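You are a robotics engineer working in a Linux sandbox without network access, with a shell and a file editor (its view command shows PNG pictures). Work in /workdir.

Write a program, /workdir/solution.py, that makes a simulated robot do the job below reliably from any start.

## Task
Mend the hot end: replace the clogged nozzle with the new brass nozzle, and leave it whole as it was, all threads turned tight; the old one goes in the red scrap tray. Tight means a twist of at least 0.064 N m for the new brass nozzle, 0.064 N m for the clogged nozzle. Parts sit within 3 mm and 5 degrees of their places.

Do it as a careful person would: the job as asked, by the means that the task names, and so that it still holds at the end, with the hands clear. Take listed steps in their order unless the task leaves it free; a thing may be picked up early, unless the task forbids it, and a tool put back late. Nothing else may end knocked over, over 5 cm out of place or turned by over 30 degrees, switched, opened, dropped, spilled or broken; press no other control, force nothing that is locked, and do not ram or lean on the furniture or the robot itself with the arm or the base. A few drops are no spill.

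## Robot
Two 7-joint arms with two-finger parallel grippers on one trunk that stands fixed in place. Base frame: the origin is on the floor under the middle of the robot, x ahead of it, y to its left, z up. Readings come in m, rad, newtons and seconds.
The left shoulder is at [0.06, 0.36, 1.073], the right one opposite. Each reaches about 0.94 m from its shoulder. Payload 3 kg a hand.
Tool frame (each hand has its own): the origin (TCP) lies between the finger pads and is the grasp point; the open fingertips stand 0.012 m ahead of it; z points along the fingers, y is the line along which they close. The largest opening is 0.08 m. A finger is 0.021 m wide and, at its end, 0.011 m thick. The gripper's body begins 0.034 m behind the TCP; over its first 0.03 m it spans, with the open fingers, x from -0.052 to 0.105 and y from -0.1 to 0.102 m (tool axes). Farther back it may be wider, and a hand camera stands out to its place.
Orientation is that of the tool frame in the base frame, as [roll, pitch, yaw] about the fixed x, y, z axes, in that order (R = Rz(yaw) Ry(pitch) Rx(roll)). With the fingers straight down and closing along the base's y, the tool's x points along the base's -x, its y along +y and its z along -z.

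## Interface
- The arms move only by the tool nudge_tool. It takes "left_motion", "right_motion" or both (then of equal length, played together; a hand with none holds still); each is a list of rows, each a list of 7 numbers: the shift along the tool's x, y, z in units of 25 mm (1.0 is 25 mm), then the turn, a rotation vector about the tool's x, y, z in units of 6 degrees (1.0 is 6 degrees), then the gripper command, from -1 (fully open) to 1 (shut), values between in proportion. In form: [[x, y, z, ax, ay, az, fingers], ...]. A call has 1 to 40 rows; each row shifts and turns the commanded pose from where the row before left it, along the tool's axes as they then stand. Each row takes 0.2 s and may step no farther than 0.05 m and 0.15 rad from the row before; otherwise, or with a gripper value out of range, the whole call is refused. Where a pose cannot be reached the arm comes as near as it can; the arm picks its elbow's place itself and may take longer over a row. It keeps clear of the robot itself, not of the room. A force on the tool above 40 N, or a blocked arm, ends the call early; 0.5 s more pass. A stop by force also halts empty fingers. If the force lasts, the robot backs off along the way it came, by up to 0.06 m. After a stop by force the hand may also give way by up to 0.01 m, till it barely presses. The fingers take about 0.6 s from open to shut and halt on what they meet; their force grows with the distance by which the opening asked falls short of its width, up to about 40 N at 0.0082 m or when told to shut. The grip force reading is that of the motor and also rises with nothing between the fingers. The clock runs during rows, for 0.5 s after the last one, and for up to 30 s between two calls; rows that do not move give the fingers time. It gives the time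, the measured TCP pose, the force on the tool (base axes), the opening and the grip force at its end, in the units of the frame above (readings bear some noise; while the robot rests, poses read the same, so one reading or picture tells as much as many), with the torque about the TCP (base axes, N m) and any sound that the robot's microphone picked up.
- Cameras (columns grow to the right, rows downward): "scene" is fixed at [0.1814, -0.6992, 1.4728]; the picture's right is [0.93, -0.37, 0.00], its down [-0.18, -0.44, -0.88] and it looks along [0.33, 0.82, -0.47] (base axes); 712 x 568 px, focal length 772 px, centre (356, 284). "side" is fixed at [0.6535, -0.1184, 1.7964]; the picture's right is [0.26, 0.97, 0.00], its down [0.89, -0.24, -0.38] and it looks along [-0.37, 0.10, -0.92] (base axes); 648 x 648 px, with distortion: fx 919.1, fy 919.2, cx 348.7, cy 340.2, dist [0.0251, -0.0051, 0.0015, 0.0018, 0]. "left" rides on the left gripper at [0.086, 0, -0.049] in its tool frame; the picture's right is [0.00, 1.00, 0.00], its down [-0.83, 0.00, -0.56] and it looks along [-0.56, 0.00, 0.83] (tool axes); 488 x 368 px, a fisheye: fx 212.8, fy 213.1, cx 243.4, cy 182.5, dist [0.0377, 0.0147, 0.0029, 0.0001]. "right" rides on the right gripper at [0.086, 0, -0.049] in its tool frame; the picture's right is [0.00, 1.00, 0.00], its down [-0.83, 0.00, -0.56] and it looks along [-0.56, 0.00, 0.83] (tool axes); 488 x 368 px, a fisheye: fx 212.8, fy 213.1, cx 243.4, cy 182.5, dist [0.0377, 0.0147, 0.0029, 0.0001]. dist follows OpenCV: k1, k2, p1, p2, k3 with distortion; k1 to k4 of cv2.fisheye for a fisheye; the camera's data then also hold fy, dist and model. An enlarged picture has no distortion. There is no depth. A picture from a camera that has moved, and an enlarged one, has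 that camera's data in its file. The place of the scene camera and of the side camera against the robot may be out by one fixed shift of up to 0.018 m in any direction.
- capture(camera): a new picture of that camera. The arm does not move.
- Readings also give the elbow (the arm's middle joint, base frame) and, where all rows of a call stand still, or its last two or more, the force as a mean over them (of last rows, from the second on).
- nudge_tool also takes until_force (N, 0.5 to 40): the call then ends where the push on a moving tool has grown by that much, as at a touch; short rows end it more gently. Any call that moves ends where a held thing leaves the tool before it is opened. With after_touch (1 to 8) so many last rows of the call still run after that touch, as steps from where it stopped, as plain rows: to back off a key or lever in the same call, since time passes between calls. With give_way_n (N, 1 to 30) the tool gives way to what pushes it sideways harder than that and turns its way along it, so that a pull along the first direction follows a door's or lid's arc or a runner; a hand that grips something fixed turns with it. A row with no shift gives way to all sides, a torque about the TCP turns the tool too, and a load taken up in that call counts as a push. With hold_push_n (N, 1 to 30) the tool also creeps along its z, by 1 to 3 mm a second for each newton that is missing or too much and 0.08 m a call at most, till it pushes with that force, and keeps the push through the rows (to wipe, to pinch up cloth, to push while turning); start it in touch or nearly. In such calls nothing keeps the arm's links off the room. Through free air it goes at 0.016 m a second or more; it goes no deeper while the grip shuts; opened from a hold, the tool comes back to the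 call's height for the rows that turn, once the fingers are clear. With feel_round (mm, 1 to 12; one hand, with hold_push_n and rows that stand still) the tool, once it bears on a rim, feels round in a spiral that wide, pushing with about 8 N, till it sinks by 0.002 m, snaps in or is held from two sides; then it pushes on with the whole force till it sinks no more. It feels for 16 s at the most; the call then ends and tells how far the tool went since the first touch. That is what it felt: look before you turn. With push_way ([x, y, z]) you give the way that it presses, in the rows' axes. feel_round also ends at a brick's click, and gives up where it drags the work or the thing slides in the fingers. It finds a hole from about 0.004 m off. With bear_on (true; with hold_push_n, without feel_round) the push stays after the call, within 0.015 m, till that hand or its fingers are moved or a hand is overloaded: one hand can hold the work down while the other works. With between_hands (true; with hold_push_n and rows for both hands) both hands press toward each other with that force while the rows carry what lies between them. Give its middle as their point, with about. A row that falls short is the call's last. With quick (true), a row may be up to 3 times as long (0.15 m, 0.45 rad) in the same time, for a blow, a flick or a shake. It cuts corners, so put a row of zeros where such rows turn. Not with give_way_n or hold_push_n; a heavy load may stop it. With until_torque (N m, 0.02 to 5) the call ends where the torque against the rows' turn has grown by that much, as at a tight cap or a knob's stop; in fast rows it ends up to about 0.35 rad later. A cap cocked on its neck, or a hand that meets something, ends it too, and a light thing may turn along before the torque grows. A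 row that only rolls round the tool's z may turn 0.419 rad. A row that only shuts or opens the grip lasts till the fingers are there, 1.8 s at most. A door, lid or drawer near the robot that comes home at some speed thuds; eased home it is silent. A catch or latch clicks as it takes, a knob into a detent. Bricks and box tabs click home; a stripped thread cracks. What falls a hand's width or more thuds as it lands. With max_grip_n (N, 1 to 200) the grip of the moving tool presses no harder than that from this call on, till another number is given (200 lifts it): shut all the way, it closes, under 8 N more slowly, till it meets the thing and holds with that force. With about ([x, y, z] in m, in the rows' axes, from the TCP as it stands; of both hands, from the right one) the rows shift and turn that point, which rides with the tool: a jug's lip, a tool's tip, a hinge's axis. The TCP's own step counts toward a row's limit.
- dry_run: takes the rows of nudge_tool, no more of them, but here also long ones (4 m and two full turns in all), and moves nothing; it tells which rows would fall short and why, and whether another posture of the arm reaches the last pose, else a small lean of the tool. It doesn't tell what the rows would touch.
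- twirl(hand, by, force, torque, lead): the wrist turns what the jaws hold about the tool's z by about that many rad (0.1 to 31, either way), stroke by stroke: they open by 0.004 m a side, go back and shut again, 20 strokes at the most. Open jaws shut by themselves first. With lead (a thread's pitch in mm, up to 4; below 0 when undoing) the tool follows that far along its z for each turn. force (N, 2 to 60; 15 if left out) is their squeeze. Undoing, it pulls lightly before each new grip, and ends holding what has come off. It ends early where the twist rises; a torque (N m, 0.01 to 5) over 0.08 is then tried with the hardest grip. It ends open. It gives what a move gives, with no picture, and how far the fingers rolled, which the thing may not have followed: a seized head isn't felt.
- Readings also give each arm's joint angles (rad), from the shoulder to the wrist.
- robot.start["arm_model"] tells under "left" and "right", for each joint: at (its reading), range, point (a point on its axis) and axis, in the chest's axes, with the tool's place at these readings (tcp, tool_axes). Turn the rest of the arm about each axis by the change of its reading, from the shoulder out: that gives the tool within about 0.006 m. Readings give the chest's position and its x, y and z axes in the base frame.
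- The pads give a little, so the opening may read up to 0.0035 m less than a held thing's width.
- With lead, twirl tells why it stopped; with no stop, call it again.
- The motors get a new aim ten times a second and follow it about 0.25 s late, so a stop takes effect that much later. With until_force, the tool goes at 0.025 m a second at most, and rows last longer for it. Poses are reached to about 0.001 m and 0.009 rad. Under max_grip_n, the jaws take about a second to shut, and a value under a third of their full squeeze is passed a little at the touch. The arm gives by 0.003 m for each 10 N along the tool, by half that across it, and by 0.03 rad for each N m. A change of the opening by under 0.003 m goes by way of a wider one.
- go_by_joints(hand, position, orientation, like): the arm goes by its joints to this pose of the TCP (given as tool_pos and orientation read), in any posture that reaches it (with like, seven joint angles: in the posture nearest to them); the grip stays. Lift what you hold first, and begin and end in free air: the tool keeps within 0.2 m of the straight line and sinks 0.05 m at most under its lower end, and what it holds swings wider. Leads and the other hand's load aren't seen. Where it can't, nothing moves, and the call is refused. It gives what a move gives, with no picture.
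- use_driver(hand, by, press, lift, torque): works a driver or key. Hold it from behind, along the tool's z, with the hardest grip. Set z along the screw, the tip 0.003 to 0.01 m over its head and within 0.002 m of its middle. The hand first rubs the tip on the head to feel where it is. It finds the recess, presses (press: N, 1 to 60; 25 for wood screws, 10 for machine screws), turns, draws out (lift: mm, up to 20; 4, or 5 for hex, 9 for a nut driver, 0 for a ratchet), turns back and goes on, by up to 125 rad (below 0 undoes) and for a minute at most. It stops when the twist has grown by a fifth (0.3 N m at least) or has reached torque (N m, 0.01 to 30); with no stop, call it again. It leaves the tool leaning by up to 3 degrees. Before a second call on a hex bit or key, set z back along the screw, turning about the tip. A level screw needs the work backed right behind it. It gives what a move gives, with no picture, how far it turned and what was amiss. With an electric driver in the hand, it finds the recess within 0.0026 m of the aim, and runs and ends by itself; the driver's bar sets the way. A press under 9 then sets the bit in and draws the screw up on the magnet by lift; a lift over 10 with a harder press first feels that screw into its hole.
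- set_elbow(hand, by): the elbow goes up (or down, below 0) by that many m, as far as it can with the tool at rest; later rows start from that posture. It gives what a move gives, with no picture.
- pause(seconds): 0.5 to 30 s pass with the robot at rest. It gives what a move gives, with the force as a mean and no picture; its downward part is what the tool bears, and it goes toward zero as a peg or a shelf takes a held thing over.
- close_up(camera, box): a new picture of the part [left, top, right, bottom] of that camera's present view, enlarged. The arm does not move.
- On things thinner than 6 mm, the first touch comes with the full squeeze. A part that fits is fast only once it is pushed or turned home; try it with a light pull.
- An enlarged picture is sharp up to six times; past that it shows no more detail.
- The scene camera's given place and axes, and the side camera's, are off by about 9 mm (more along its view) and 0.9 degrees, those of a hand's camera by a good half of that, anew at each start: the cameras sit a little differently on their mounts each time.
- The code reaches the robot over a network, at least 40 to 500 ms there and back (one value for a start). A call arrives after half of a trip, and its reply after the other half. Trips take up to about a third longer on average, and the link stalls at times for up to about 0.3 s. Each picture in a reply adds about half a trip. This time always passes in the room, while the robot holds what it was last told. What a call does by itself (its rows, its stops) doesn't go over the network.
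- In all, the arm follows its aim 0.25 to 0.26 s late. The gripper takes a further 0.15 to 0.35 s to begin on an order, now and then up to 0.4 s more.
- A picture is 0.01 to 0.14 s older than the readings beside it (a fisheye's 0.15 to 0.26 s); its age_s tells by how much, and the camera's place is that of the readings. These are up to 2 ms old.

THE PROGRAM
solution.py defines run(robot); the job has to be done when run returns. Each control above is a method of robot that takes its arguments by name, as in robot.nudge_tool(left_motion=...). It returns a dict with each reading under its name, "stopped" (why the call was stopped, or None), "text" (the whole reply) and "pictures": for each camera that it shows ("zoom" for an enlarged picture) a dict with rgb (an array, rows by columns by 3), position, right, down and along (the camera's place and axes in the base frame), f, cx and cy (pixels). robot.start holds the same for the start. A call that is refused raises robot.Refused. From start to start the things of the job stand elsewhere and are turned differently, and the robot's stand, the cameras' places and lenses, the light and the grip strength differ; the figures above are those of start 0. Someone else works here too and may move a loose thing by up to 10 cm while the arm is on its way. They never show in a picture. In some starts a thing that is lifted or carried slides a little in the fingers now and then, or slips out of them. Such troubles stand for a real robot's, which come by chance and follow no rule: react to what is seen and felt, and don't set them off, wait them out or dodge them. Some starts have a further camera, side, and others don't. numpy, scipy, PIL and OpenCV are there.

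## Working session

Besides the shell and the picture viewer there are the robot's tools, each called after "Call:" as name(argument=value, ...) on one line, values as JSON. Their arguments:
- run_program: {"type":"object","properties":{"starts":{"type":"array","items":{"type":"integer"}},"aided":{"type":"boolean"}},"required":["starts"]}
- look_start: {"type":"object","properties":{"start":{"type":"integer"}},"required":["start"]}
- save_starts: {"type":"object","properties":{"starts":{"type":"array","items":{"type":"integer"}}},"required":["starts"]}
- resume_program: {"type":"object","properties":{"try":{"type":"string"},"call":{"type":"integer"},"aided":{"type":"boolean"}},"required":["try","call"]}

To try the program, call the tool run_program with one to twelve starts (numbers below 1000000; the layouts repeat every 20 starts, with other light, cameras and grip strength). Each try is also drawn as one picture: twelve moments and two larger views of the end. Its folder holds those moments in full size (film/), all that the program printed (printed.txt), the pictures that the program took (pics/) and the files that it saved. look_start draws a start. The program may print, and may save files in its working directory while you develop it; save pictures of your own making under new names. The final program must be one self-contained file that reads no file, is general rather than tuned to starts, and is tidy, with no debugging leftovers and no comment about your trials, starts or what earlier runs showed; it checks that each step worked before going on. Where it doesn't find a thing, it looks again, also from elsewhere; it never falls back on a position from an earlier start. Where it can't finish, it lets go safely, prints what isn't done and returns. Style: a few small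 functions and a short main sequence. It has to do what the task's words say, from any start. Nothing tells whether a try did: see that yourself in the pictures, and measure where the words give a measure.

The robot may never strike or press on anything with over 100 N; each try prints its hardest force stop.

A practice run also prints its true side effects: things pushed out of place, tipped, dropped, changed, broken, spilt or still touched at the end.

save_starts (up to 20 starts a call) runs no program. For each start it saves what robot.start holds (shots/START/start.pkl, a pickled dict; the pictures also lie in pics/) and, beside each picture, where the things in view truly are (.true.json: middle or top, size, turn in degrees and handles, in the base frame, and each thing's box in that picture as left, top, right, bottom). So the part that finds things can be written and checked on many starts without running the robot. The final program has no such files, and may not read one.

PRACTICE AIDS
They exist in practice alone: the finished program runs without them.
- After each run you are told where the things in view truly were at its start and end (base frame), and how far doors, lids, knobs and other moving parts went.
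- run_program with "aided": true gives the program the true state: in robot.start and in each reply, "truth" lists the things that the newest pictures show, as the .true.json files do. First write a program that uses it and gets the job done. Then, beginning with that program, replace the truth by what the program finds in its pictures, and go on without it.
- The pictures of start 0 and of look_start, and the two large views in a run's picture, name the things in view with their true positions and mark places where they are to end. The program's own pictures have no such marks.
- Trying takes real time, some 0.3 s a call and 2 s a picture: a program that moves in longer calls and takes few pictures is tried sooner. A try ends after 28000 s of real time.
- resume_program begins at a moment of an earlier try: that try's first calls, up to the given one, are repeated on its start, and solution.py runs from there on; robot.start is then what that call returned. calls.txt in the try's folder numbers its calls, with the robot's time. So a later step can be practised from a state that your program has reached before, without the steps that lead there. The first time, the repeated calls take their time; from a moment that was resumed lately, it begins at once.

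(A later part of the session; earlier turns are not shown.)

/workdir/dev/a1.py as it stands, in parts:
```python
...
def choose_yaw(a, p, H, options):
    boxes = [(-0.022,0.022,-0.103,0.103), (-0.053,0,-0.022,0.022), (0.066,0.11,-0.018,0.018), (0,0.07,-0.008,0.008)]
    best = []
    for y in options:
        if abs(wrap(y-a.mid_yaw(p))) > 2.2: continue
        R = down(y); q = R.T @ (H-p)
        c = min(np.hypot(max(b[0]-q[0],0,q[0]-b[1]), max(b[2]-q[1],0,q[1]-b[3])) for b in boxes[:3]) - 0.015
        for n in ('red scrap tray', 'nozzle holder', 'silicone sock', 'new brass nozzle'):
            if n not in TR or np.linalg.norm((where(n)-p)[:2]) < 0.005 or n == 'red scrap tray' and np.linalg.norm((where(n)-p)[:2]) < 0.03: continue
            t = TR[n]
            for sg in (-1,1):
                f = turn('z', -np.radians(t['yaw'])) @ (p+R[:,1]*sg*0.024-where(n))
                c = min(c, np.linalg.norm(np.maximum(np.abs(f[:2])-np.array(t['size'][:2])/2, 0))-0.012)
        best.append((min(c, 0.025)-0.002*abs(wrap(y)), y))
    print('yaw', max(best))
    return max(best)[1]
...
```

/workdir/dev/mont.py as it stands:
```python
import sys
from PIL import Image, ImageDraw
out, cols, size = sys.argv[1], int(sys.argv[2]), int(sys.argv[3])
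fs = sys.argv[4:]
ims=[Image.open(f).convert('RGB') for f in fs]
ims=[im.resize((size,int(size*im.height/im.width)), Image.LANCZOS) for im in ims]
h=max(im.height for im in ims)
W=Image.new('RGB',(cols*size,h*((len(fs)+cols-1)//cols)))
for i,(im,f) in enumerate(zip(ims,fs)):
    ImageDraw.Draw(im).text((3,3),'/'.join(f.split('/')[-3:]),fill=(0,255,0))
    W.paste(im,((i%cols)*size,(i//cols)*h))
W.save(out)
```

```bash
cd /workdir; d=$(ls -d runs/* | tail -1); grep -E '=====|zoom|Err' $d/printed.txt | cut -c1-200; python3 dev/mont.py m.png 4 330 $(ls $d/pics/*zoom.png | sed -n '1~2p')
```

```text
===== 0.002 0 {'name': 'new brass nozzle', 'centre': [0.41, -0.084, 0.913], 'size': [0.014, 0.014, 0.027], 'yaw': -115.0, 'tilt': 0, 'foot_top_z': [0.9, 0.927]}
  11.6 zoom [ 0.4085 -0.0824  0.9422] w 0.0126 gf 23.4 in-hand [-1.6  0.4  8.2] tilt 0 
  13.0 zoom [ 0.4084 -0.0825  0.9422] w 0.0126 gf 39.8 in-hand [-2.2 -0.3  8.2] tilt 0 
===== 0.0035 0 {'name': 'new brass nozzle', 'centre': [0.41, -0.083, 0.913], 'size': [0.014, 0.014, 0.027], 'yaw': -114.0, 'tilt': 0, 'foot_top_z': [0.9, 0.927]}
  23.9 zoom [ 0.4078 -0.0808  0.9404] w 0.0129 gf 23.6 in-hand [-3.9  0.   8.4] tilt 0 
  25.4 zoom [ 0.4075 -0.0811  0.9417] w 0.0125 gf 39.8 in-hand [-3.9  0.5  8.7] tilt 0 
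===== -0.003 0 {'name': 'new brass nozzle', 'centre': [0.411, -0.084, 0.913], 'size': [0.014, 0.014, 0.027], 'yaw': -114.0, 'tilt': 0, 'foot_top_z': [0.9, 0.927]}
  35.4 zoom [ 0.4135 -0.0843  0.9416] w 0.0126 gf 23.8 in-hand [ 4.2 -0.   7.6] tilt 1 
  36.8 zoom [ 0.4134 -0.0848  0.9414] w 0.0124 gf 39.9 in-hand [ 3.8 -0.3  8.4] tilt 1 
===== 0 0.1 {'name': 'new brass nozzle', 'centre': [0.41, -0.084, 0.913], 'size': [0.014, 0.014, 0.027], 'yaw': -114.0, 'tilt': 0, 'foot_top_z': [0.9, 0.927]}
  46.8 zoom [ 0.4119 -0.0837  0.9415] w 0.013 gf 23.0 in-hand [0.3 0.2 8.6] tilt 1 
  48.2 zoom [ 0.4117 -0.0839  0.9415] w 0.0123 gf 40.1 in-hand [0.2 0.4 8.6] tilt 1 
===== 0 0.2 {'name': 'new brass nozzle', 'centre': [0.409, -0.083, 0.913], 'size': [0.014, 0.014, 0.027], 'yaw': -114.0, 'tilt': 0, 'foot_top_z': [0.9, 0.927]}
  59.3 zoom [ 0.411  -0.0822  0.9409] w 0.0126 gf 23.5 in-hand [-0.7 -0.3  7.9] tilt 1 
  60.8 zoom [ 0.4109 -0.0822  0.941 ] w 0.0126 gf 40.0 in-hand [-0.8 -0.3  8. ] tilt 1 
```

View /workdir/m.png

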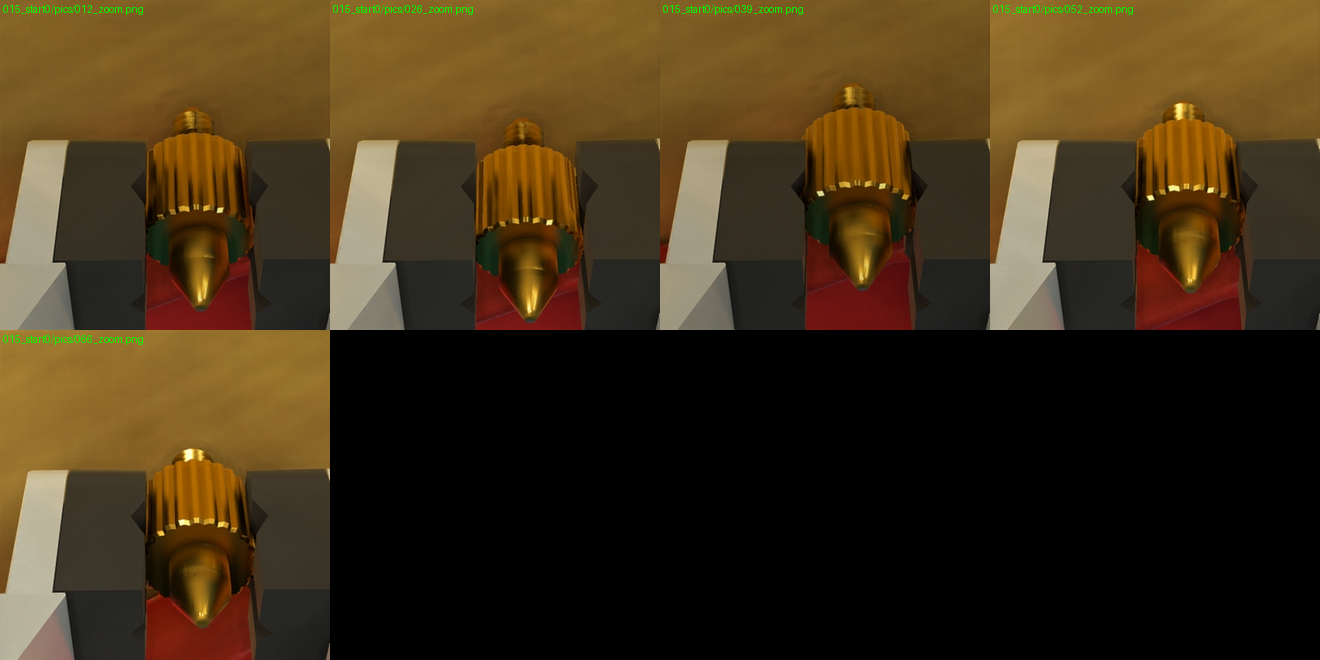

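```bash
cd /workdir; sed -i 's/boxes = \[(-0.022,0.022,-0.103,0.103)/boxes = [(-0.033,0.033,-0.105,0.105)/' dev/a1.py; cp dev/a1.py solution.py
```

```text
(no output)
```

Call:
run_program(starts=[1,2,4,5,6,7,8,9,10,11,12,13], aided=true)

```text
start 1: the program ran to its end; ended at 367 s after 114 calls; force stops 0; side effects: none; picture: runs/016_start1/film.png
truly, at the start (base frame, m): new brass nozzle middle [0.274, 0.036, 0.913], turned -84.0 degrees; silicone sock middle [0.335, 0.06, 0.972], turned -90.0 degrees; clogged nozzle middle [0.335, 0.06, 0.976], turned -90.0 degrees; scrap top [0.335, -0.09, 0.904], turned -90.0 degrees; sanding block middle [0.535, 0.265, 0.914], turned -18.0 degrees; sponge middle [0.56, 0.375, 0.916]; filament end middle [0.5, 0.435, 0.901], turned -90.0 degrees; printed test pin middle [0.67, 0.235, 0.925], turned -90.0 degrees; printed box cover middle [0.54, 0.14, 0.907], turned -99.0 degrees; printed fit gauge middle [0.7, 0.3, 0.914], turned -70.0 degrees; nozzle holder middle [0.325, 0.195, 0.907], turned -90.0 degrees; bed glue tin middle [0.72, 0.41, 0.91], turned -114.0 degrees; peeled brim middle [0.635, 0.126, 0.9], turned 40.0 degrees; spare build plate middle [0.59, 0.54, 0.902], turned -83.0 degrees; felt dauber middle [0.735, 0.5, 0.935], turned -90.0 degrees; sample tray middle [0.76, -0.04, 0.914], turned -90.0 degrees
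truly, at the end (base frame, m): new brass nozzle middle [0.335, 0.06, 0.976], turned -69.0 degrees; silicone sock middle [0.418, 0.06, 0.912], turned 104.0 degrees; clogged nozzle middle [0.335, -0.09, 0.917], turned -148.0 degrees; scrap top [0.335, -0.09, 0.904], turned -90.0 degrees; nozzle holder middle [0.325, 0.195, 0.907], turned -90.0 degrees; red scrap tray middle [0.335, -0.09, 0.911], turned -90.0 degrees; printed box cover middle [0.54, 0.14, 0.907], turned -99.0 degrees; sanding block middle [0.535, 0.265, 0.914], turned -18.0 degrees; peeled brim middle [0.635, 0.126, 0.9], turned 40.0 degrees; printed test pin middle [0.67, 0.235, 0.925], turned -90.0 degrees; sponge middle [0.56, 0.375, 0.916]
 0.9521] w 0.0447 gf 0.0 
 351.0 zoom [0.426  0.0586 0.9521] w 0.0447 gf 0.0 
 351.9 nudge [0.4262 0.0597 0.9184] w 0.0447 gf 0.0 
 352.7 nudge [0.426  0.0602 0.9195] w 0.0447 gf 0.0 
 355.1 nudge [0.4261 0.0597 0.9192] w 0.0258 gf 22.6 
 356.6 nudge [0.4255 0.0607 1.0301] w 0.0258 gf 22.5 in-hand [-0.5 -0.3  7.1] tilt 0 
 358.6 nudge [0.4051 0.0608 1.0299] w 0.0001 gf 14.1 in-hand [  8.8   8.8 118. ] tilt 0 heard: thud | stopped in row 8 (left hand): the held thing left the tool
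 363.0 nudge [0.3351 0.0601 1.015 ] w 0.0001 gf 13.8 in-hand [-83.1  -0.3 102.8] tilt 0 
 367.0 nudge [0.3349 0.0601 1.1201] w 0.0001 gf 14.7 in-hand [-83.1   0.3 208.1] tilt 0 
 367.0 cap [0.3349 0.0601 1.1201] w 0.0001 gf 14.7 in-hand [-83.1   0.3 208.1] tilt 0 
LOST silicone sock {'name': 'silicone sock', 'centre': [0.418, 0.06, 0.912], 'size': [0.026, 0.026, 0.024], 'yaw': 104.0, 'tilt': 0, 'foot_top_z': [0.9, 0.924]}
 367.0 zoom [0.3349 0.0601 1.1201] w 0.0001 gf 14.7 in-hand [-83.1   0.3 208.1] tilt 0

start 2: the program ran to its end; ended at 400 s after 116 calls; force stops 0; side effects: none; picture: runs/016_start2/film.png
truly, at the start (base frame, m): new brass nozzle middle [0.299, 0.181, 0.913], turned 121.0 degrees; silicone sock middle [0.385, 0.11, 0.972], turned -90.0 degrees; clogged nozzle middle [0.385, 0.11, 0.976], turned -90.0 degrees; scrap top [0.326, 0.031, 0.904], turned 160.0 degrees; nozzle holder middle [0.375, 0.245, 0.907], turned -90.0 degrees; sanding block middle [0.585, 0.315, 0.914], turned -18.0 degrees; sponge middle [0.61, 0.425, 0.916]; printed box cover middle [0.59, 0.19, 0.907], turned -99.0 degrees; printed test pin middle [0.72, 0.285, 0.925], turned -90.0 degrees; peeled brim middle [0.685, 0.176, 0.9], turned 40.0 degrees; red scrap tray middle [0.326, 0.031, 0.911], turned 160.0 degrees; printed fit gauge middle [0.75, 0.35, 0.914], turned -70.0 degrees
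truly, at the end (base frame, m): new brass nozzle middle [0.385, 0.11, 0.976], turned 122.0 degrees; silicone sock middle [0.385, 0.11, 0.972], turned -90.0 degrees; clogged nozzle middle [0.328, 0.031, 0.917], turned -135.0 degrees; scrap top [0.326, 0.031, 0.904], turned 160.0 degrees; red scrap tray middle [0.326, 0.031, 0.911], turned 160.0 degrees; nozzle holder middle [0.375, 0.245, 0.907], turned -90.0 degrees; printed box cover middle [0.59, 0.19, 0.907], turned -99.0 degrees; sanding block middle [0.585, 0.315, 0.914], turned -18.0 degrees; peeled brim middle [0.685, 0.176, 0.9], turned 40.0 degrees; printed test pin middle [0.72, 0.285, 0.925], turned -90.0 degrees
 0 
 382.6 zoom [0.3843 0.1105 1.0151] w 0.0257 gf 23.8 in-hand [ 0.3 -0.5  6.1] tilt 0 
 384.0 nudge [0.3847 0.1096 1.0056] w 0.0257 gf 23.3 in-hand [0.6 0.4 6.6] tilt 0 
 385.0 nudge [0.3844 0.1109 0.9917] w 0.0257 gf 23.8 in-hand [0.4 0.1 6.7] tilt 0 
 386.0 nudge [0.3862 0.1105 0.994 ] w 0.0257 gf 23.6 in-hand [0.2 0.5 6. ] tilt 0 
 387.0 nudge [0.3861 0.1105 0.9928] w 0.0257 gf 24.1 in-hand [0.1 0.5 6.8] tilt 0 
 388.1 nudge [0.3863 0.1105 0.9929] w 0.0257 gf 23.6 in-hand [0.2 0.5 6.9] tilt 0 
 395.2 nudge [0.3853 0.1101 0.9786] w 0.0257 gf 24.0 in-hand [ 0.3 -0.1  6.6] tilt 0 the left tool went since the first touch: [-0.0004, -0.0012, -0.0108] | heard: snap | stopped in row 5 (left hand): it sank and bears again, or is held from two sides
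 397.0 nudge [0.3853 0.1101 0.9786] w 0.0495 gf 0.1 in-hand [ 0.3 -0.1  6.6] tilt 0 
 398.0 nudge [0.3848 0.1096 1.0084] w 0.0495 gf 0.1 
 398.0 zoom [0.3848 0.1096 1.0084] w 0.0495 gf 0.1 
 400.3 nudge [0.3857 0.1094 1.1506] w 0.0495 gf 0.1

start 4: the program ran to its end; ended at 401 s after 118 calls; force stops 0; side effects: none; picture: runs/016_start4/film.png
truly, at the start (base frame, m): new brass nozzle middle [0.422, 0.087, 0.913], turned 173.0 degrees; silicone sock middle [0.485, -0.04, 0.972], turned -90.0 degrees; clogged nozzle middle [0.485, -0.04, 0.976], turned -90.0 degrees; scrap top [0.485, -0.19, 0.904], turned -90.0 degrees; sanding block middle [0.685, 0.165, 0.914], turned -18.0 degrees; sponge middle [0.71, 0.275, 0.916]; nozzle holder middle [0.475, 0.095, 0.907], turned -90.0 degrees; printed box cover middle [0.69, 0.04, 0.907], turned -99.0 degrees; printed test pin middle [0.82, 0.135, 0.925], turned -90.0 degrees; printed fit gauge middle [0.85, 0.2, 0.914], turned -70.0 degrees; peeled brim middle [0.785, 0.026, 0.9], turned 40.0 degrees; spare build plate middle [0.74, 0.44, 0.902], turned -83.0 degrees; red scrap tray middle [0.485, -0.19, 0.911], turned -90.0 degrees; bed glue tin middle [0.87, 0.31, 0.91], turned -114.0 degrees; felt dauber middle [0.885, 0.4, 0.935], turned -90.0 degrees
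truly, at the end (base frame, m): new brass nozzle middle [0.485, -0.04, 0.976], turned 173.0 degrees; silicone sock middle [0.485, -0.04, 0.972], turned -90.0 degrees; clogged nozzle middle [0.484, -0.19, 0.917], turned 79.0 degrees; scrap top [0.485, -0.19, 0.904], turned -90.0 degrees; nozzle holder middle [0.475, 0.095, 0.907], turned -90.0 degrees; red scrap tray middle [0.485, -0.19, 0.911], turned -90.0 degrees; printed box cover middle [0.69, 0.04, 0.907], turned -99.0 degrees; sanding block middle [0.685, 0.165, 0.914], turned -18.0 degrees; peeled brim middle [0.785, 0.026, 0.9], turned 40.0 degrees; printed test pin middle [0.82, 0.135, 0.925], turned -90.0 degrees
 gf 23.8 in-hand [-1.   0.6  5.9] tilt 1 
 390.6 nudge [ 0.4827 -0.0406  1.0047] w 0.0256 gf 24.2 in-hand [-1.3 -0.3  8.7] tilt 1 
 391.6 nudge [ 0.4849 -0.0409  0.9931] w 0.0256 gf 24.0 in-hand [-1.1 -0.1  9.1] tilt 0 
 392.4 nudge [ 0.4836 -0.04    0.9931] w 0.0256 gf 24.8 in-hand [-1.5 -0.   9.1] tilt 1 
 393.3 nudge [ 0.4837 -0.0413  0.9932] w 0.0256 gf 24.2 in-hand [-1.3  0.3  9.2] tilt 0 
 394.1 nudge [ 0.4838 -0.0403  0.9929] w 0.0256 gf 23.7 in-hand [-1.2  0.3  8.9] tilt 1 
 396.4 nudge [ 0.4839 -0.0402  0.9808] w 0.0256 gf 24.1 in-hand [-1.1  0.2  8.8] tilt 0 the right tool went since the first touch: [-0.0002, -0.0001, -0.0007] | heard: snap | stopped in row 5 (right hand): it sank and bears again, or is held from two sides
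 398.0 nudge [ 0.4839 -0.0402  0.9808] w 0.0493 gf 0.1 in-hand [-1.1  0.2  8.8] tilt 0 
 398.9 nudge [ 0.4842 -0.0418  1.0089] w 0.0493 gf 0.2 
 398.9 zoom [ 0.4842 -0.0418  1.0089] w 0.0493 gf 0.2 
 400.8 nudge [ 0.4853 -0.0398  1.1514] w 0.0493 gf 0.1

start 5: the program ran to its end; ended at 396 s after 118 calls; force stops 0; side effects: none; picture: runs/016_start5/film.png
truly, at the start (base frame, m): new brass nozzle middle [0.522, 0.294, 0.913], turned -108.0 degrees; silicone sock middle [0.435, 0.11, 0.972], turned -90.0 degrees; clogged nozzle middle [0.435, 0.11, 0.976], turned -90.0 degrees; scrap top [0.435, -0.04, 0.904], turned -90.0 degrees; red scrap tray middle [0.435, -0.04, 0.911], turned -90.0 degrees; sponge middle [0.66, 0.425, 0.916]; sanding block middle [0.635, 0.315, 0.914], turned -18.0 degrees; nozzle holder middle [0.425, 0.245, 0.907], turned -90.0 degrees; spare build plate middle [0.69, 0.59, 0.902], turned -83.0 degrees; printed box cover middle [0.64, 0.19, 0.907], turned -99.0 degrees
truly, at the end (base frame, m): new brass nozzle middle [0.435, 0.11, 0.976], turned -103.0 degrees; silicone sock middle [0.435, 0.11, 0.972], turned -90.0 degrees; clogged nozzle middle [0.436, -0.039, 0.917], turned 32.0 degrees; scrap top [0.435, -0.04, 0.904], turned -90.0 degrees; nozzle holder middle [0.425, 0.245, 0.907], turned -90.0 degrees; red scrap tray middle [0.435, -0.04, 0.911], turned -90.0 degrees; printed box cover middle [0.64, 0.19, 0.907], turned -99.0 degrees; sanding block middle [0.635, 0.315, 0.914], turned -18.0 degrees; peeled brim middle [0.735, 0.176, 0.9], turned 40.0 degrees; printed test pin middle [0.77, 0.285, 0.925], turned -90.0 degrees
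] tilt 0 
 385.8 nudge [0.434  0.112  1.0272] w 0.0255 gf 23.2 in-hand [-0.  -0.   7.2] tilt 0 
 386.7 nudge [0.4352 0.1108 1.0148] w 0.0255 gf 22.9 in-hand [0.2 0.2 6.8] tilt 0 
 386.7 zoom [0.4352 0.1108 1.0148] w 0.0255 gf 22.9 in-hand [0.2 0.2 6.8] tilt 0 
 387.7 nudge [0.4351 0.1088 1.0059] w 0.0255 gf 23.4 in-hand [0.1 0.2 6.9] tilt 0 
 388.5 nudge [0.4347 0.1118 0.992 ] w 0.0255 gf 24.1 in-hand [-0.3  0.2  7. ] tilt 0 
 389.3 nudge [0.4352 0.1094 0.993 ] w 0.0255 gf 23.1 in-hand [0.2 0.6 7. ] tilt 0 
 391.6 nudge [0.4351 0.11   0.9794] w 0.0255 gf 22.9 in-hand [0.1 0.  7.4] tilt 0 the right tool went since the first touch: [0.0, 0.0001, -0.0007] | heard: snap | stopped in row 5 (right hand): it sank and bears again, or is held from two sides
 393.2 nudge [0.4351 0.11   0.9794] w 0.0496 gf 0.0 in-hand [0.1 0.  7.4] tilt 0 
 394.1 nudge [0.4358 0.1108 1.01  ] w 0.0496 gf 0.0 
 394.1 zoom [0.4358 0.1108 1.01  ] w 0.0496 gf 0.0 
 395.9 nudge [0.4344 0.1101 1.1483] w 0.0496 gf 0.1

start 6: the program ran to its end; ended at 375 s after 120 calls; force stops 0; side effects: none; picture: runs/016_start6/film.png
truly, at the start (base frame, m): new brass nozzle middle [0.378, 0.103, 0.913], turned -99.0 degrees; silicone sock middle [0.435, -0.04, 0.972], turned -90.0 degrees; clogged nozzle middle [0.435, -0.04, 0.976], turned -90.0 degrees; scrap top [0.435, -0.19, 0.904], turned -90.0 degrees; sanding block middle [0.635, 0.165, 0.914], turned -18.0 degrees; nozzle holder middle [0.425, 0.095, 0.907], turned -90.0 degrees; red scrap tray middle [0.435, -0.19, 0.911], turned -90.0 degrees; printed box cover middle [0.64, 0.04, 0.907], turned -99.0 degrees; sponge middle [0.66, 0.275, 0.916]; printed test pin middle [0.77, 0.135, 0.925], turned -90.0 degrees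; peeled brim middle [0.735, 0.026, 0.9], turned 40.0 degrees; printed fit gauge middle [0.8, 0.2, 0.914], turned -70.0 degrees
truly, at the end (base frame, m): new brass nozzle middle [0.435, -0.04, 0.976], turned -98.0 degrees; silicone sock middle [0.435, -0.04, 0.972], turned -90.0 degrees; clogged nozzle middle [0.435, -0.191, 0.917], turned -127.0 degrees; scrap top [0.435, -0.19, 0.904], turned -90.0 degrees; nozzle holder middle [0.425, 0.095, 0.907], turned -90.0 degrees; red scrap tray middle [0.435, -0.19, 0.911], turned -90.0 degrees; printed box cover middle [0.64, 0.04, 0.907], turned -99.0 degrees; sanding block middle [0.635, 0.165, 0.914], turned -18.0 degrees; peeled brim middle [0.735, 0.026, 0.9], turned 40.0 degrees; printed test pin middle [0.77, 0.135, 0.925], turned -90.0 degrees
56 gf 23.0 in-hand [-1.6  0.3  7.3] tilt 0 
 365.6 nudge [ 0.4335 -0.04    1.0047] w 0.0256 gf 23.4 in-hand [-1.5  0.   6.7] tilt 0 
 366.4 nudge [ 0.4338 -0.0398  0.9925] w 0.0256 gf 22.8 in-hand [-1.2 -0.2  6.5] tilt 1 
 367.1 nudge [ 0.4335 -0.041   0.9935] w 0.0256 gf 23.3 in-hand [-1.5  0.   6.5] tilt 0 
 367.9 nudge [ 0.4336 -0.041   0.9923] w 0.0256 gf 23.2 in-hand [-1.4 -0.   7.3] tilt 0 
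 368.6 nudge [ 0.4336 -0.0395  0.9935] w 0.0256 gf 23.1 in-hand [-1.4  0.5  7.5] tilt 0 
 371.0 nudge [ 0.434  -0.0399  0.979 ] w 0.0256 gf 23.1 in-hand [-1.  -0.1  7. ] tilt 0 the left tool went since the first touch: [-0.0002, -0.0002, -0.0008] | heard: snap | stopped in row 5 (left hand): it sank and bears again, or is held from two sides
 372.4 nudge [ 0.434  -0.0399  0.979 ] w 0.0494 gf 0.1 in-hand [-1.  -0.1  7. ] tilt 0 
 373.1 nudge [ 0.4344 -0.0402  1.012 ] w 0.0494 gf 0.1 
 373.1 zoom [ 0.4344 -0.0402  1.012 ] w 0.0494 gf 0.1 
 374.5 nudge [ 0.4365 -0.0394  1.1482] w 0.0494 gf 0.1

start 7: the program ran to its end; ended at 380 s after 111 calls; force stops 0; side effects: none; picture: runs/016_start7/film.png
truly, at the start (base frame, m): new brass nozzle middle [0.252, 0.036, 0.913], turned -136.0 degrees; silicone sock middle [0.335, 0.06, 0.972], turned -90.0 degrees; clogged nozzle middle [0.335, 0.06, 0.976], turned -90.0 degrees; scrap top [0.335, -0.09, 0.904], turned -90.0 degrees; sample tray middle [0.76, -0.04, 0.914], turned -90.0 degrees; sanding block middle [0.535, 0.265, 0.914], turned -18.0 degrees; sponge middle [0.56, 0.375, 0.916]; printed test pin middle [0.67, 0.235, 0.925], turned -90.0 degrees; sample gear middle [0.86, -0.09, 0.91], turned -90.0 degrees; printed box cover middle [0.54, 0.14, 0.907], turned -99.0 degrees; printed fit gauge middle [0.7, 0.3, 0.914], turned -70.0 degrees; filament end middle [0.5, 0.435, 0.901], turned -90.0 degrees; peeled brim middle [0.635, 0.126, 0.9], turned 40.0 degrees; bed glue tin middle [0.72, 0.41, 0.91], turned -114.0 degrees; nozzle holder middle [0.325, 0.195, 0.907], turned -90.0 degrees; spare build plate middle [0.59, 0.54, 0.902], turned -83.0 degrees
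truly, at the end (base frame, m): new brass nozzle middle [0.335, 0.06, 0.976], turned -150.0 degrees; silicone sock middle [0.495, 0.049, 0.912], turned 103.0 degrees; clogged nozzle middle [0.336, -0.089, 0.917], turned 75.0 degrees; scrap top [0.335, -0.091, 0.904], turned -90.0 degrees; nozzle holder middle [0.325, 0.195, 0.907], turned -90.0 degrees; red scrap tray middle [0.335, -0.091, 0.911], turned -90.0 degrees; printed box cover middle [0.54, 0.14, 0.907], turned -99.0 degrees; sanding block middle [0.535, 0.265, 0.914], turned -18.0 degrees; peeled brim middle [0.635, 0.126, 0.9], turned 40.0 degrees; printed test pin middle [0.67, 0.235, 0.925], turned -90.0 degrees; sponge middle [0.56, 0.375, 0.916]
.9, 0.924]}
 363.7 nudge [0.4242 0.0598 0.9188] w 0.0449 gf 0.0 
   !!! MOVED silicone sock [0.482 0.051 0.912] -> {'name': 'silicone sock', 'centre': [0.495, 0.049, 0.912], 'size': [0.026, 0.026, 0.024], 'yaw': 103.0, 'tilt': 0, 'foot_top_z': [0.9, 0.924]}
 366.8 nudge [0.4239 0.06   0.9187] w 0.0 gf 33.7 
 368.4 nudge [0.4233 0.0617 1.0282] w 0.0 gf 34.2 in-hand [ 71.1  13.1 116.5] tilt 0 
 374.0 nudge [0.3363 0.0581 1.0305] w 0.0 gf 33.7 in-hand [-158.9   -8.9  118.2] tilt 0 
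 374.9 nudge [0.3347 0.0602 1.0145] w 0.0 gf 33.5 in-hand [-160.3  -10.5  102.5] tilt 0 
 379.0 nudge [0.3334 0.0602 1.1198] w 0.0 gf 33.9 in-hand [-160.8  -10.5  208.5] tilt 0 
 379.0 cap [0.3334 0.0602 1.1198] w 0.0 gf 33.9 in-hand [-160.8  -10.5  208.5] tilt 0 
LOST silicone sock {'name': 'silicone sock', 'centre': [0.495, 0.049, 0.912], 'size': [0.026, 0.026, 0.024], 'yaw': 103.0, 'tilt': 0, 'foot_top_z': [0.9, 0.924]}
 379.0 zoom [0.3334 0.0602 1.1198] w 0.0 gf 33.9 in-hand [-160.8  -10.5  208.5] tilt 0

start 8: the program ran to its end; ended at 353 s after 117 calls; force stops 0; side effects: none; picture: runs/016_start8/film.png
truly, at the start (base frame, m): new brass nozzle middle [0.389, -0.178, 0.913], turned -59.0 degrees; silicone sock middle [0.385, -0.04, 0.972], turned -90.0 degrees; clogged nozzle middle [0.385, -0.04, 0.976], turned -90.0 degrees; scrap top [0.468, -0.054, 0.904], turned -178.0 degrees; sanding block middle [0.585, 0.165, 0.914], turned -18.0 degrees; printed box cover middle [0.59, 0.04, 0.907], turned -99.0 degrees; nozzle holder middle [0.375, 0.095, 0.907], turned -90.0 degrees; printed test pin middle [0.72, 0.135, 0.925], turned -90.0 degrees; red scrap tray middle [0.468, -0.054, 0.911], turned -178.0 degrees; peeled brim middle [0.685, 0.026, 0.9], turned 40.0 degrees; sponge middle [0.61, 0.275, 0.916]; printed fit gauge middle [0.75, 0.2, 0.914], turned -70.0 degrees; filament end middle [0.549, 0.335, 0.901], turned -90.0 degrees; soaking tub middle [0.86, 0.08, 0.938], turned -90.0 degrees; bed glue tin middle [0.77, 0.31, 0.91], turned -114.0 degrees
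truly, at the end (base frame, m): new brass nozzle middle [0.385, -0.04, 0.976], turned -28.0 degrees; silicone sock middle [0.385, -0.04, 0.972], turned -90.0 degrees; clogged nozzle middle [0.467, -0.054, 0.917], turned 108.0 degrees; scrap top [0.469, -0.053, 0.904], turned -178.0 degrees; red scrap tray middle [0.469, -0.053, 0.911], turned -178.0 degrees; nozzle holder middle [0.375, 0.095, 0.907], turned -90.0 degrees; printed box cover middle [0.59, 0.04, 0.907], turned -99.0 degrees; sanding block middle [0.585, 0.165, 0.914], turned -18.0 degrees; peeled brim middle [0.685, 0.026, 0.9], turned 40.0 degrees; filament end middle [0.549, 0.335, 0.901], turned -90.0 degrees; printed test pin middle [0.72, 0.135, 0.925], turned -90.0 degrees
.0252 gf 26.8 in-hand [-0.2  0.2  7.3] tilt 0 
 342.6 zoom [ 0.3858 -0.0392  1.0153] w 0.0252 gf 26.8 in-hand [-0.2  0.2  7.3] tilt 0 
 343.4 nudge [ 0.3852 -0.0407  1.0052] w 0.0252 gf 26.4 in-hand [-0.8 -0.3  7.2] tilt 1 
 344.2 nudge [ 0.3853 -0.0398  0.9924] w 0.0252 gf 26.3 in-hand [-0.7 -0.2  7.4] tilt 0 
 345.0 nudge [ 0.385  -0.0397  0.9937] w 0.0252 gf 27.0 in-hand [-1.  -0.3  6.7] tilt 0 
 345.7 nudge [ 0.3851 -0.0403  0.9928] w 0.0252 gf 26.4 in-hand [-0.9  0.3  6.8] tilt 1 
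 349.3 nudge [ 0.3845 -0.0401  0.9791] w 0.0252 gf 26.6 in-hand [-0.5  0.1  7.1] tilt 0 the right tool went since the first touch: [-0.0004, 0.0, -0.0092] | heard: snap | stopped in row 5 (right hand): it sank and bears again, or is held from two sides
 350.8 nudge [ 0.3845 -0.0401  0.9791] w 0.0492 gf 0.0 in-hand [-0.5  0.1  7.1] tilt 0 
 351.6 nudge [ 0.3847 -0.0398  1.0103] w 0.0492 gf 0.0 
 351.6 zoom [ 0.3847 -0.0398  1.0103] w 0.0492 gf 0.0 
 353.0 nudge [ 0.3843 -0.0419  1.1507] w 0.0492 gf 0.1

start 9: the program ran to its end; ended at 356 s after 115 calls; force stops 0; side effects: none; picture: runs/016_start9/film.png
truly, at the start (base frame, m): new brass nozzle middle [0.288, 0.027, 0.913], turned 73.0 degrees; silicone sock middle [0.385, -0.04, 0.972], turned -90.0 degrees; clogged nozzle middle [0.385, -0.04, 0.976], turned -90.0 degrees; scrap top [0.48, -0.052, 0.904], turned -69.0 degrees; sanding block middle [0.585, 0.165, 0.914], turned -18.0 degrees; sponge middle [0.61, 0.275, 0.916]; nozzle holder middle [0.375, 0.095, 0.907], turned -90.0 degrees; printed box cover middle [0.59, 0.04, 0.907], turned -99.0 degrees; printed test pin middle [0.72, 0.135, 0.925], turned -90.0 degrees; red scrap tray middle [0.48, -0.052, 0.911], turned -69.0 degrees; printed fit gauge middle [0.75, 0.2, 0.914], turned -70.0 degrees; peeled brim middle [0.685, 0.026, 0.9], turned 40.0 degrees; spare build plate middle [0.64, 0.44, 0.902], turned -83.0 degrees; bed glue tin middle [0.77, 0.31, 0.91], turned -114.0 degrees
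truly, at the end (base frame, m): new brass nozzle middle [0.385, -0.04, 0.976], turned 75.0 degrees; silicone sock middle [0.385, -0.04, 0.972], turned -90.0 degrees; clogged nozzle middle [0.479, -0.053, 0.917], turned 107.0 degrees; scrap top [0.481, -0.052, 0.904], turned -69.0 degrees; red scrap tray middle [0.481, -0.052, 0.911], turned -69.0 degrees; nozzle holder middle [0.375, 0.095, 0.907], turned -90.0 degrees; printed box cover middle [0.59, 0.04, 0.907], turned -99.0 degrees; sanding block middle [0.585, 0.165, 0.914], turned -18.0 degrees; peeled brim middle [0.685, 0.026, 0.9], turned 40.0 degrees; printed test pin middle [0.72, 0.135, 0.925], turned -90.0 degrees
] w 0.0255 gf 24.8 in-hand [ 1.6 -0.1  6.7] tilt 0 
 345.9 nudge [ 0.3853 -0.0389  1.0305] w 0.0255 gf 24.8 in-hand [ 1.3 -0.1  6.5] tilt 0 
 346.7 nudge [ 0.3853 -0.0407  1.0159] w 0.0255 gf 24.6 in-hand [ 1.3 -0.3  6.9] tilt 1 
 346.7 zoom [ 0.3853 -0.0407  1.0159] w 0.0255 gf 24.6 in-hand [ 1.3 -0.3  6.9] tilt 1 
 347.9 nudge [ 0.3856 -0.0396  1.0053] w 0.0255 gf 24.3 in-hand [ 1.6 -0.4  7.3] tilt 1 
 348.8 nudge [ 0.3863 -0.04    0.9927] w 0.0255 gf 24.0 in-hand [1.3 0.  6.7] tilt 1 
 351.5 nudge [ 0.3861 -0.0403  0.979 ] w 0.0255 gf 24.6 in-hand [1.1 0.3 7. ] tilt 0 the right tool went since the first touch: [-0.0001, -0.0003, -0.0008] | heard: snap | stopped in row 5 (right hand): it sank and bears again, or is held from two sides
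 353.1 nudge [ 0.3861 -0.0403  0.979 ] w 0.0495 gf 0.2 in-hand [1.  0.3 7. ] tilt 0 
 354.1 nudge [ 0.3855 -0.0404  1.0102] w 0.0495 gf 0.0 
 354.1 zoom [ 0.3855 -0.0404  1.0102] w 0.0495 gf 0.0 
 355.9 nudge [ 0.3844 -0.0396  1.1493] w 0.0495 gf 0.0

start 10: the program ran to its end; ended at 370 s after 120 calls; force stops 0; side effects: none; picture: runs/016_start10/film.png
truly, at the start (base frame, m): new brass nozzle middle [0.239, 0.089, 0.913], turned 162.0 degrees; silicone sock middle [0.335, 0.06, 0.972], turned -90.0 degrees; clogged nozzle middle [0.335, 0.06, 0.976], turned -90.0 degrees; scrap top [0.41, 0.143, 0.904], turned 105.0 degrees; sample tray middle [0.76, -0.04, 0.914], turned -90.0 degrees; sanding block middle [0.535, 0.265, 0.914], turned -18.0 degrees; sponge middle [0.56, 0.375, 0.916]; filament end middle [0.5, 0.435, 0.901], turned -90.0 degrees; sample gear middle [0.86, -0.09, 0.91], turned -90.0 degrees; nozzle holder middle [0.325, 0.195, 0.907], turned -90.0 degrees; peeled brim middle [0.635, 0.126, 0.9], turned 40.0 degrees; red scrap tray middle [0.41, 0.143, 0.911], turned 105.0 degrees; printed box cover middle [0.54, 0.14, 0.907], turned -99.0 degrees; printed test pin middle [0.67, 0.235, 0.925], turned -90.0 degrees; printed fit gauge middle [0.7, 0.3, 0.914], turned -70.0 degrees; spare build plate middle [0.59, 0.54, 0.902], turned -83.0 degrees
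truly, at the end (base frame, m): new brass nozzle middle [0.335, 0.06, 0.976], turned 163.0 degrees; silicone sock middle [0.335, 0.06, 0.972], turned -90.0 degrees; clogged nozzle middle [0.412, 0.143, 0.917], turned 80.0 degrees; scrap top [0.41, 0.143, 0.904], turned 105.0 degrees; red scrap tray middle [0.41, 0.143, 0.911], turned 105.0 degrees; nozzle holder middle [0.325, 0.195, 0.907], turned -90.0 degrees; printed box cover middle [0.54, 0.14, 0.907], turned -99.0 degrees; sanding block middle [0.535, 0.265, 0.914], turned -18.0 degrees; peeled brim middle [0.635, 0.126, 0.9], turned 40.0 degrees; printed test pin middle [0.67, 0.235, 0.925], turned -90.0 degrees
 360.7 nudge [0.3353 0.0579 1.0291] w 0.0256 gf 24.2 in-hand [0.3 0.1 6.1] tilt 1 
 361.5 nudge [0.3338 0.0597 1.0153] w 0.0256 gf 24.7 in-hand [-0.2  0.3  6.3] tilt 0 
 361.5 zoom [0.3338 0.0597 1.0153] w 0.0256 gf 24.7 in-hand [-0.2  0.3  6.3] tilt 0 
 362.4 nudge [0.3352 0.0598 1.0057] w 0.0256 gf 24.9 in-hand [0.2 0.2 6.7] tilt 0 
 363.2 nudge [0.3354 0.0606 0.9927] w 0.0256 gf 25.2 in-hand [0.4 0.4 6.7] tilt 0 
 363.9 nudge [0.335  0.0599 0.9928] w 0.0256 gf 24.1 in-hand [-0.   0.   6.8] tilt 0 
 366.4 nudge [0.3349 0.0599 0.9783] w 0.0256 gf 24.5 in-hand [-0.1  0.1  6.3] tilt 0 the left tool went since the first touch: [0.0002, 0.0001, -0.0007] | heard: snap | stopped in row 5 (left hand): it sank and bears again, or is held from two sides
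 368.0 nudge [0.3349 0.0599 0.9783] w 0.0494 gf 0.1 in-hand [-0.1  0.1  6.3] tilt 0 
 368.7 nudge [0.335  0.059  1.0109] w 0.0494 gf 0.1 
 368.7 zoom [0.335  0.059  1.0109] w 0.0494 gf 0.1 
 370.2 nudge [0.3348 0.0599 1.1488] w 0.0494 gf 0.0

start 11: the program ran to its end; ended at 372 s after 115 calls; force stops 2, the hardest at 43 N; side effects: none; picture: runs/016_start11/film.png
truly, at the start (base frame, m): new brass nozzle middle [0.285, 0.078, 0.913], turned -78.0 degrees; silicone sock middle [0.335, 0.01, 0.972], turned -90.0 degrees; clogged nozzle middle [0.335, 0.01, 0.976], turned -90.0 degrees; scrap top [0.353, -0.087, 0.904], turned -85.0 degrees; sanding block middle [0.535, 0.215, 0.914], turned -18.0 degrees; sponge middle [0.56, 0.325, 0.916]; printed test pin middle [0.67, 0.185, 0.925], turned -90.0 degrees; printed box cover middle [0.54, 0.09, 0.907], turned -99.0 degrees; printed fit gauge middle [0.7, 0.25, 0.914], turned -70.0 degrees; red scrap tray middle [0.353, -0.087, 0.911], turned -85.0 degrees; peeled brim middle [0.635, 0.076, 0.9], turned 40.0 degrees; bed glue tin middle [0.72, 0.36, 0.91], turned -114.0 degrees; nozzle holder middle [0.325, 0.145, 0.907], turned -90.0 degrees; sample tray middle [0.76, -0.09, 0.914], turned -90.0 degrees; spare build plate middle [0.59, 0.49, 0.902], turned -83.0 degrees; felt dauber middle [0.735, 0.45, 0.935], turned -90.0 degrees
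truly, at the end (base frame, m): new brass nozzle middle [0.335, 0.01, 0.976], turned -77.0 degrees; silicone sock middle [0.335, 0.01, 0.972], turned -90.0 degrees; clogged nozzle middle [0.353, -0.088, 0.917], turned -150.0 degrees; scrap top [0.353, -0.087, 0.904], turned -85.0 degrees; red scrap tray middle [0.353, -0.087, 0.911], turned -85.0 degrees; nozzle holder middle [0.325, 0.145, 0.907], turned -90.0 degrees; printed box cover middle [0.54, 0.09, 0.907], turned -99.0 degrees; sanding block middle [0.535, 0.215, 0.914], turned -18.0 degrees; peeled brim middle [0.635, 0.076, 0.9], turned 40.0 degrees; printed test pin middle [0.67, 0.185, 0.925], turned -90.0 degrees
t 1 
 359.6 zoom [0.335  0.0097 1.0143] w 0.0255 gf 21.6 in-hand [-0.  -0.7  6.3] tilt 1 
 360.6 nudge [0.3351 0.0102 1.0061] w 0.0255 gf 21.7 in-hand [ 0.1 -0.2  6.1] tilt 1 
 361.5 nudge [0.3345 0.0112 0.9926] w 0.0255 gf 21.7 in-hand [ 0.6 -0.2  6.6] tilt 0 
 362.3 nudge [0.3355 0.0106 0.9923] w 0.0255 gf 21.9 in-hand [0.5 0.4 6.3] tilt 0 
 363.1 nudge [0.3356 0.0105 0.9935] w 0.0255 gf 22.0 in-hand [0.6 0.5 6.5] tilt 1 
 364.1 nudge [0.3348 0.0106 0.9932] w 0.0255 gf 21.7 in-hand [0.8 0.4 6.2] tilt 1 
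 367.5 nudge [0.3355 0.0099 0.9787] w 0.0255 gf 22.1 in-hand [0.5 0.1 6.7] tilt 0 the left tool went since the first touch: [0.0001, -0.0004, -0.0007] | heard: snap | stopped in row 5 (left hand): it sank and bears again, or is held from two sides
 369.1 nudge [0.3355 0.0099 0.9787] w 0.0497 gf 0.1 in-hand [0.5 0.1 6.7] tilt 0 
 370.0 nudge [0.3352 0.0096 1.0094] w 0.0497 gf 0.0 
 370.0 zoom [0.3352 0.0096 1.0094] w 0.0497 gf 0.0 
 371.7 nudge [0.3353 0.0101 1.1506] w 0.0497 gf 0.0

start 12: the program ran to its end; ended at 382 s after 119 calls; force stops 0; side effects: none; picture: runs/016_start12/film.png
truly, at the start (base frame, m): new brass nozzle middle [0.219, 0.017, 0.913], turned -179.0 degrees; silicone sock middle [0.285, -0.04, 0.972], turned -90.0 degrees; clogged nozzle middle [0.285, -0.04, 0.976], turned -90.0 degrees; scrap top [0.368, -0.026, 0.904], turned 74.0 degrees; printed fit gauge middle [0.65, 0.2, 0.914], turned -70.0 degrees; bed glue tin middle [0.67, 0.31, 0.91], turned -114.0 degrees; printed test pin middle [0.62, 0.135, 0.925], turned -90.0 degrees; sponge middle [0.51, 0.275, 0.916]; felt dauber middle [0.685, 0.4, 0.935], turned -90.0 degrees; glue tin lid middle [0.74, 0.25, 0.904], turned -90.0 degrees; sanding block middle [0.485, 0.165, 0.914], turned -18.0 degrees; soaking tub middle [0.76, 0.08, 0.938], turned -90.0 degrees; filament end middle [0.45, 0.335, 0.901], turned -90.0 degrees; spare build plate middle [0.54, 0.44, 0.902], turned -83.0 degrees; sample tray middle [0.71, -0.14, 0.914], turned -90.0 degrees; peeled brim middle [0.585, 0.026, 0.9], turned 40.0 degrees
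truly, at the end (base frame, m): new brass nozzle middle [0.285, -0.04, 0.976], turned -177.0 degrees; silicone sock middle [0.285, -0.04, 0.972], turned -90.0 degrees; clogged nozzle middle [0.368, -0.026, 0.917], turned -180.0 degrees; scrap top [0.368, -0.026, 0.904], turned 74.0 degrees; red scrap tray middle [0.368, -0.026, 0.911], turned 74.0 degrees; nozzle holder middle [0.275, 0.095, 0.907], turned -90.0 degrees; printed box cover middle [0.49, 0.04, 0.907], turned -99.0 degrees; sanding block middle [0.485, 0.165, 0.914], turned -18.0 degrees; peeled brim middle [0.585, 0.026, 0.9], turned 40.0 degrees; spare build plate middle [0.54, 0.44, 0.902], turned -83.0 degrees; filament end middle [0.45, 0.335, 0.901], turned -90.0 degrees; sponge middle [0.51, 0.275, 0.916]; printed test pin middle [0.62, 0.135, 0.925], turned -90.0 degrees
0256 gf 21.8 in-hand [-0.5 -0.   7.4] tilt 0 
 371.1 nudge [ 0.2847 -0.039   1.0067] w 0.0256 gf 22.1 in-hand [-0.4  0.   7.7] tilt 0 
 372.0 nudge [ 0.2833 -0.0408  0.9925] w 0.0256 gf 22.3 in-hand [ 0.3 -0.2  7.5] tilt 0 
 372.8 nudge [ 0.2844 -0.0404  0.9938] w 0.0256 gf 22.2 in-hand [0.4 0.4 7.8] tilt 0 
 373.7 nudge [ 0.2838 -0.04    0.9925] w 0.0256 gf 21.5 in-hand [-0.2  0.   7.5] tilt 0 
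 374.6 nudge [ 0.2848 -0.0406  0.9936] w 0.0256 gf 22.4 in-hand [-0.2 -0.4  7.6] tilt 0 
 377.6 nudge [ 0.2849 -0.0403  0.9794] w 0.0256 gf 22.3 in-hand [-0.1  0.3  7.4] tilt 0 the right tool went since the first touch: [-0.0001, 0.0004, -0.0008] | heard: snap | stopped in row 5 (right hand): it sank and bears again, or is held from two sides
 379.2 nudge [ 0.2849 -0.0403  0.9794] w 0.0495 gf 0.0 in-hand [-0.1  0.3  7.4] tilt 0 
 380.1 nudge [ 0.2848 -0.0391  1.0121] w 0.0495 gf 0.1 
 380.1 zoom [ 0.2848 -0.0391  1.0121] w 0.0495 gf 0.1 
 381.8 nudge [ 0.2842 -0.0403  1.1503] w 0.0495 gf 0.0

start 13: the program ran to its end; ended at 419 s after 116 calls; force stops 0; side effects: none; picture: runs/016_start13/film.png
truly, at the start (base frame, m): new brass nozzle middle [0.425, -0.107, 0.913], turned -151.0 degrees; silicone sock middle [0.335, -0.09, 0.972], turned -90.0 degrees; clogged nozzle middle [0.335, -0.09, 0.976], turned -90.0 degrees; scrap top [0.412, 0.012, 0.904], turned 100.0 degrees; printed test pin middle [0.67, 0.085, 0.925], turned -90.0 degrees; sanding block middle [0.535, 0.115, 0.914], turned -18.0 degrees; sponge middle [0.56, 0.225, 0.916]; printed fit gauge middle [0.7, 0.15, 0.914], turned -70.0 degrees; printed box cover middle [0.54, -0.01, 0.907], turned -99.0 degrees; peeled brim middle [0.635, -0.024, 0.9], turned 40.0 degrees; bed glue tin middle [0.72, 0.26, 0.91], turned -114.0 degrees; red scrap tray middle [0.412, 0.012, 0.911], turned 100.0 degrees; soaking tub middle [0.81, 0.03, 0.938], turned -90.0 degrees; filament end middle [0.499, 0.285, 0.901], turned -90.0 degrees; glue tin lid middle [0.79, 0.2, 0.904], turned -90.0 degrees; felt dauber middle [0.735, 0.35, 0.935], turned -90.0 degrees
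truly, at the end (base frame, m): new brass nozzle middle [0.335, -0.09, 0.976], turned -179.0 degrees; silicone sock middle [0.335, -0.09, 0.972], turned -90.0 degrees; clogged nozzle middle [0.412, 0.013, 0.917], turned 79.0 degrees; scrap top [0.413, 0.013, 0.904], turned 100.0 degrees; red scrap tray middle [0.413, 0.013, 0.911], turned 100.0 degrees; nozzle holder middle [0.325, 0.045, 0.907], turned -90.0 degrees; printed box cover middle [0.54, -0.01, 0.907], turned -99.0 degrees; sanding block middle [0.535, 0.115, 0.914], turned -18.0 degrees; peeled brim middle [0.635, -0.024, 0.9], turned 40.0 degrees; spare build plate middle [0.59, 0.39, 0.902], turned -83.0 degrees; printed test pin middle [0.67, 0.085, 0.925], turned -90.0 degrees; filament end middle [0.499, 0.285, 0.901], turned -90.0 degrees
59 gf 24.1 in-hand [-1.2 -0.2  9.2] tilt 1 
 409.8 nudge [ 0.3351 -0.0898  1.016 ] w 0.0259 gf 24.4 in-hand [-0.9 -0.2 10. ] tilt 0 
 409.8 zoom [ 0.3351 -0.0898  1.016 ] w 0.0259 gf 24.4 in-hand [-0.9 -0.2 10. ] tilt 0 
 410.7 nudge [ 0.3334 -0.0896  1.0042] w 0.0259 gf 24.3 in-hand [-0.6 -0.4 10.2] tilt 0 
 411.5 nudge [ 0.334  -0.0905  0.9931] w 0.0259 gf 24.1 in-hand [-1.  -0.5 10.1] tilt 0 
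 412.3 nudge [ 0.334  -0.0894  0.9929] w 0.0259 gf 24.1 in-hand [-1.   0.4  9.9] tilt 0 
 414.9 nudge [ 0.334  -0.0899  0.9816] w 0.0259 gf 24.2 in-hand [-1.  -0.1  9.6] tilt 0 the right tool went since the first touch: [0.0001, -0.0003, -0.0008] | heard: snap | stopped in row 5 (right hand): it sank and bears again, or is held from two sides
 416.5 nudge [ 0.334  -0.0899  0.9816] w 0.0506 gf 0.0 in-hand [-1.  -0.1  9.6] tilt 0 
 417.3 nudge [ 0.334  -0.0903  1.0094] w 0.0506 gf 0.0 
 417.3 zoom [ 0.334  -0.0903  1.0094] w 0.0506 gf 0.0 
 419.0 nudge [ 0.3365 -0.0907  1.1502] w 0.0506 gf 0.0
```

```bash
cd /workdir; for d in runs/016*; do echo == $d; grep -E 'MOVED|LOST|reach|left the|slid|Error|limit|thud' $d/printed.txt | cut -c1-250 | head -8; done
```

```text
== runs/016_start1
 358.6 nudge [0.4051 0.0608 1.0299] w 0.0001 gf 14.1 in-hand [  8.8   8.8 118. ] tilt 0 heard: thud | stopped in row 8 (left hand): the held thing left the tool
LOST silicone sock {'name': 'silicone sock', 'centre': [0.418, 0.06, 0.912], 'size': [0.026, 0.026, 0.024], 'yaw': 104.0, 'tilt': 0, 'foot_top_z': [0.9, 0.924]}
== runs/016_start10
== runs/016_start11
 202.6 nudge [0.2846 0.0771 0.9297] w 0.0303 gf 0.0 stopped in row 1 (left hand): the force on the tool passed its limit at 40 N (the readings are from after the stop)
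 205.3 nudge [0.2861 0.0766 0.9273] w 0.0303 gf 0.0 stopped in row 1 (left hand): the force on the tool passed its limit at 43 N (the readings are from after the stop)
== runs/016_start12
== runs/016_start13
== runs/016_start2
== runs/016_start4
== runs/016_start5
 207.2 nudge [0.5171 0.2813 1.0284] w 0.0303 gf 0.0 right hand out of reach, approached as far as the arm can: row 6 (row 6: the arm is stretched; short by 0.015 m and 0.0 rad)
 217.7 nudge [0.5214 0.2921 0.9681] w 0.0126 gf 26.1 in-hand [-0.6 -0.1  8.1] tilt 0 right hand out of reach, approached as far as the arm can: row 2 (row 2: the arm is stretched; short by 0.009 m and 0.0 rad)
== runs/016_start6
== runs/016_start7
   !!! MOVED silicone sock [0.424 0.06  0.912] -> {'name': 'silicone sock', 'centre': [0.448, 0.056, 0.912], 'size': [0.026, 0.026, 0.024], 'yaw': 89.0, 'tilt': 1, 'foot_top_z': [0.9, 0.925]}
   !!! MOVED silicone sock [0.448 0.056 0.912] -> {'name': 'silicone sock', 'centre': [0.482, 0.051, 0.912], 'size': [0.026, 0.026, 0.024], 'yaw': 100.0, 'tilt': 0, 'foot_top_z': [0.9, 0.924]}
   !!! MOVED silicone sock [0.482 0.051 0.912] -> {'name': 'silicone sock', 'centre': [0.495, 0.049, 0.912], 'size': [0.026, 0.026, 0.024], 'yaw': 103.0, 'tilt': 0, 'foot_top_z': [0.9, 0.924]}
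LOST silicone sock {'name': 'silicone sock', 'centre': [0.495, 0.049, 0.912], 'size': [0.026, 0.026, 0.024], 'yaw': 103.0, 'tilt': 0, 'foot_top_z': [0.9, 0.924]}
== runs/016_start8
== runs/016_start9
```

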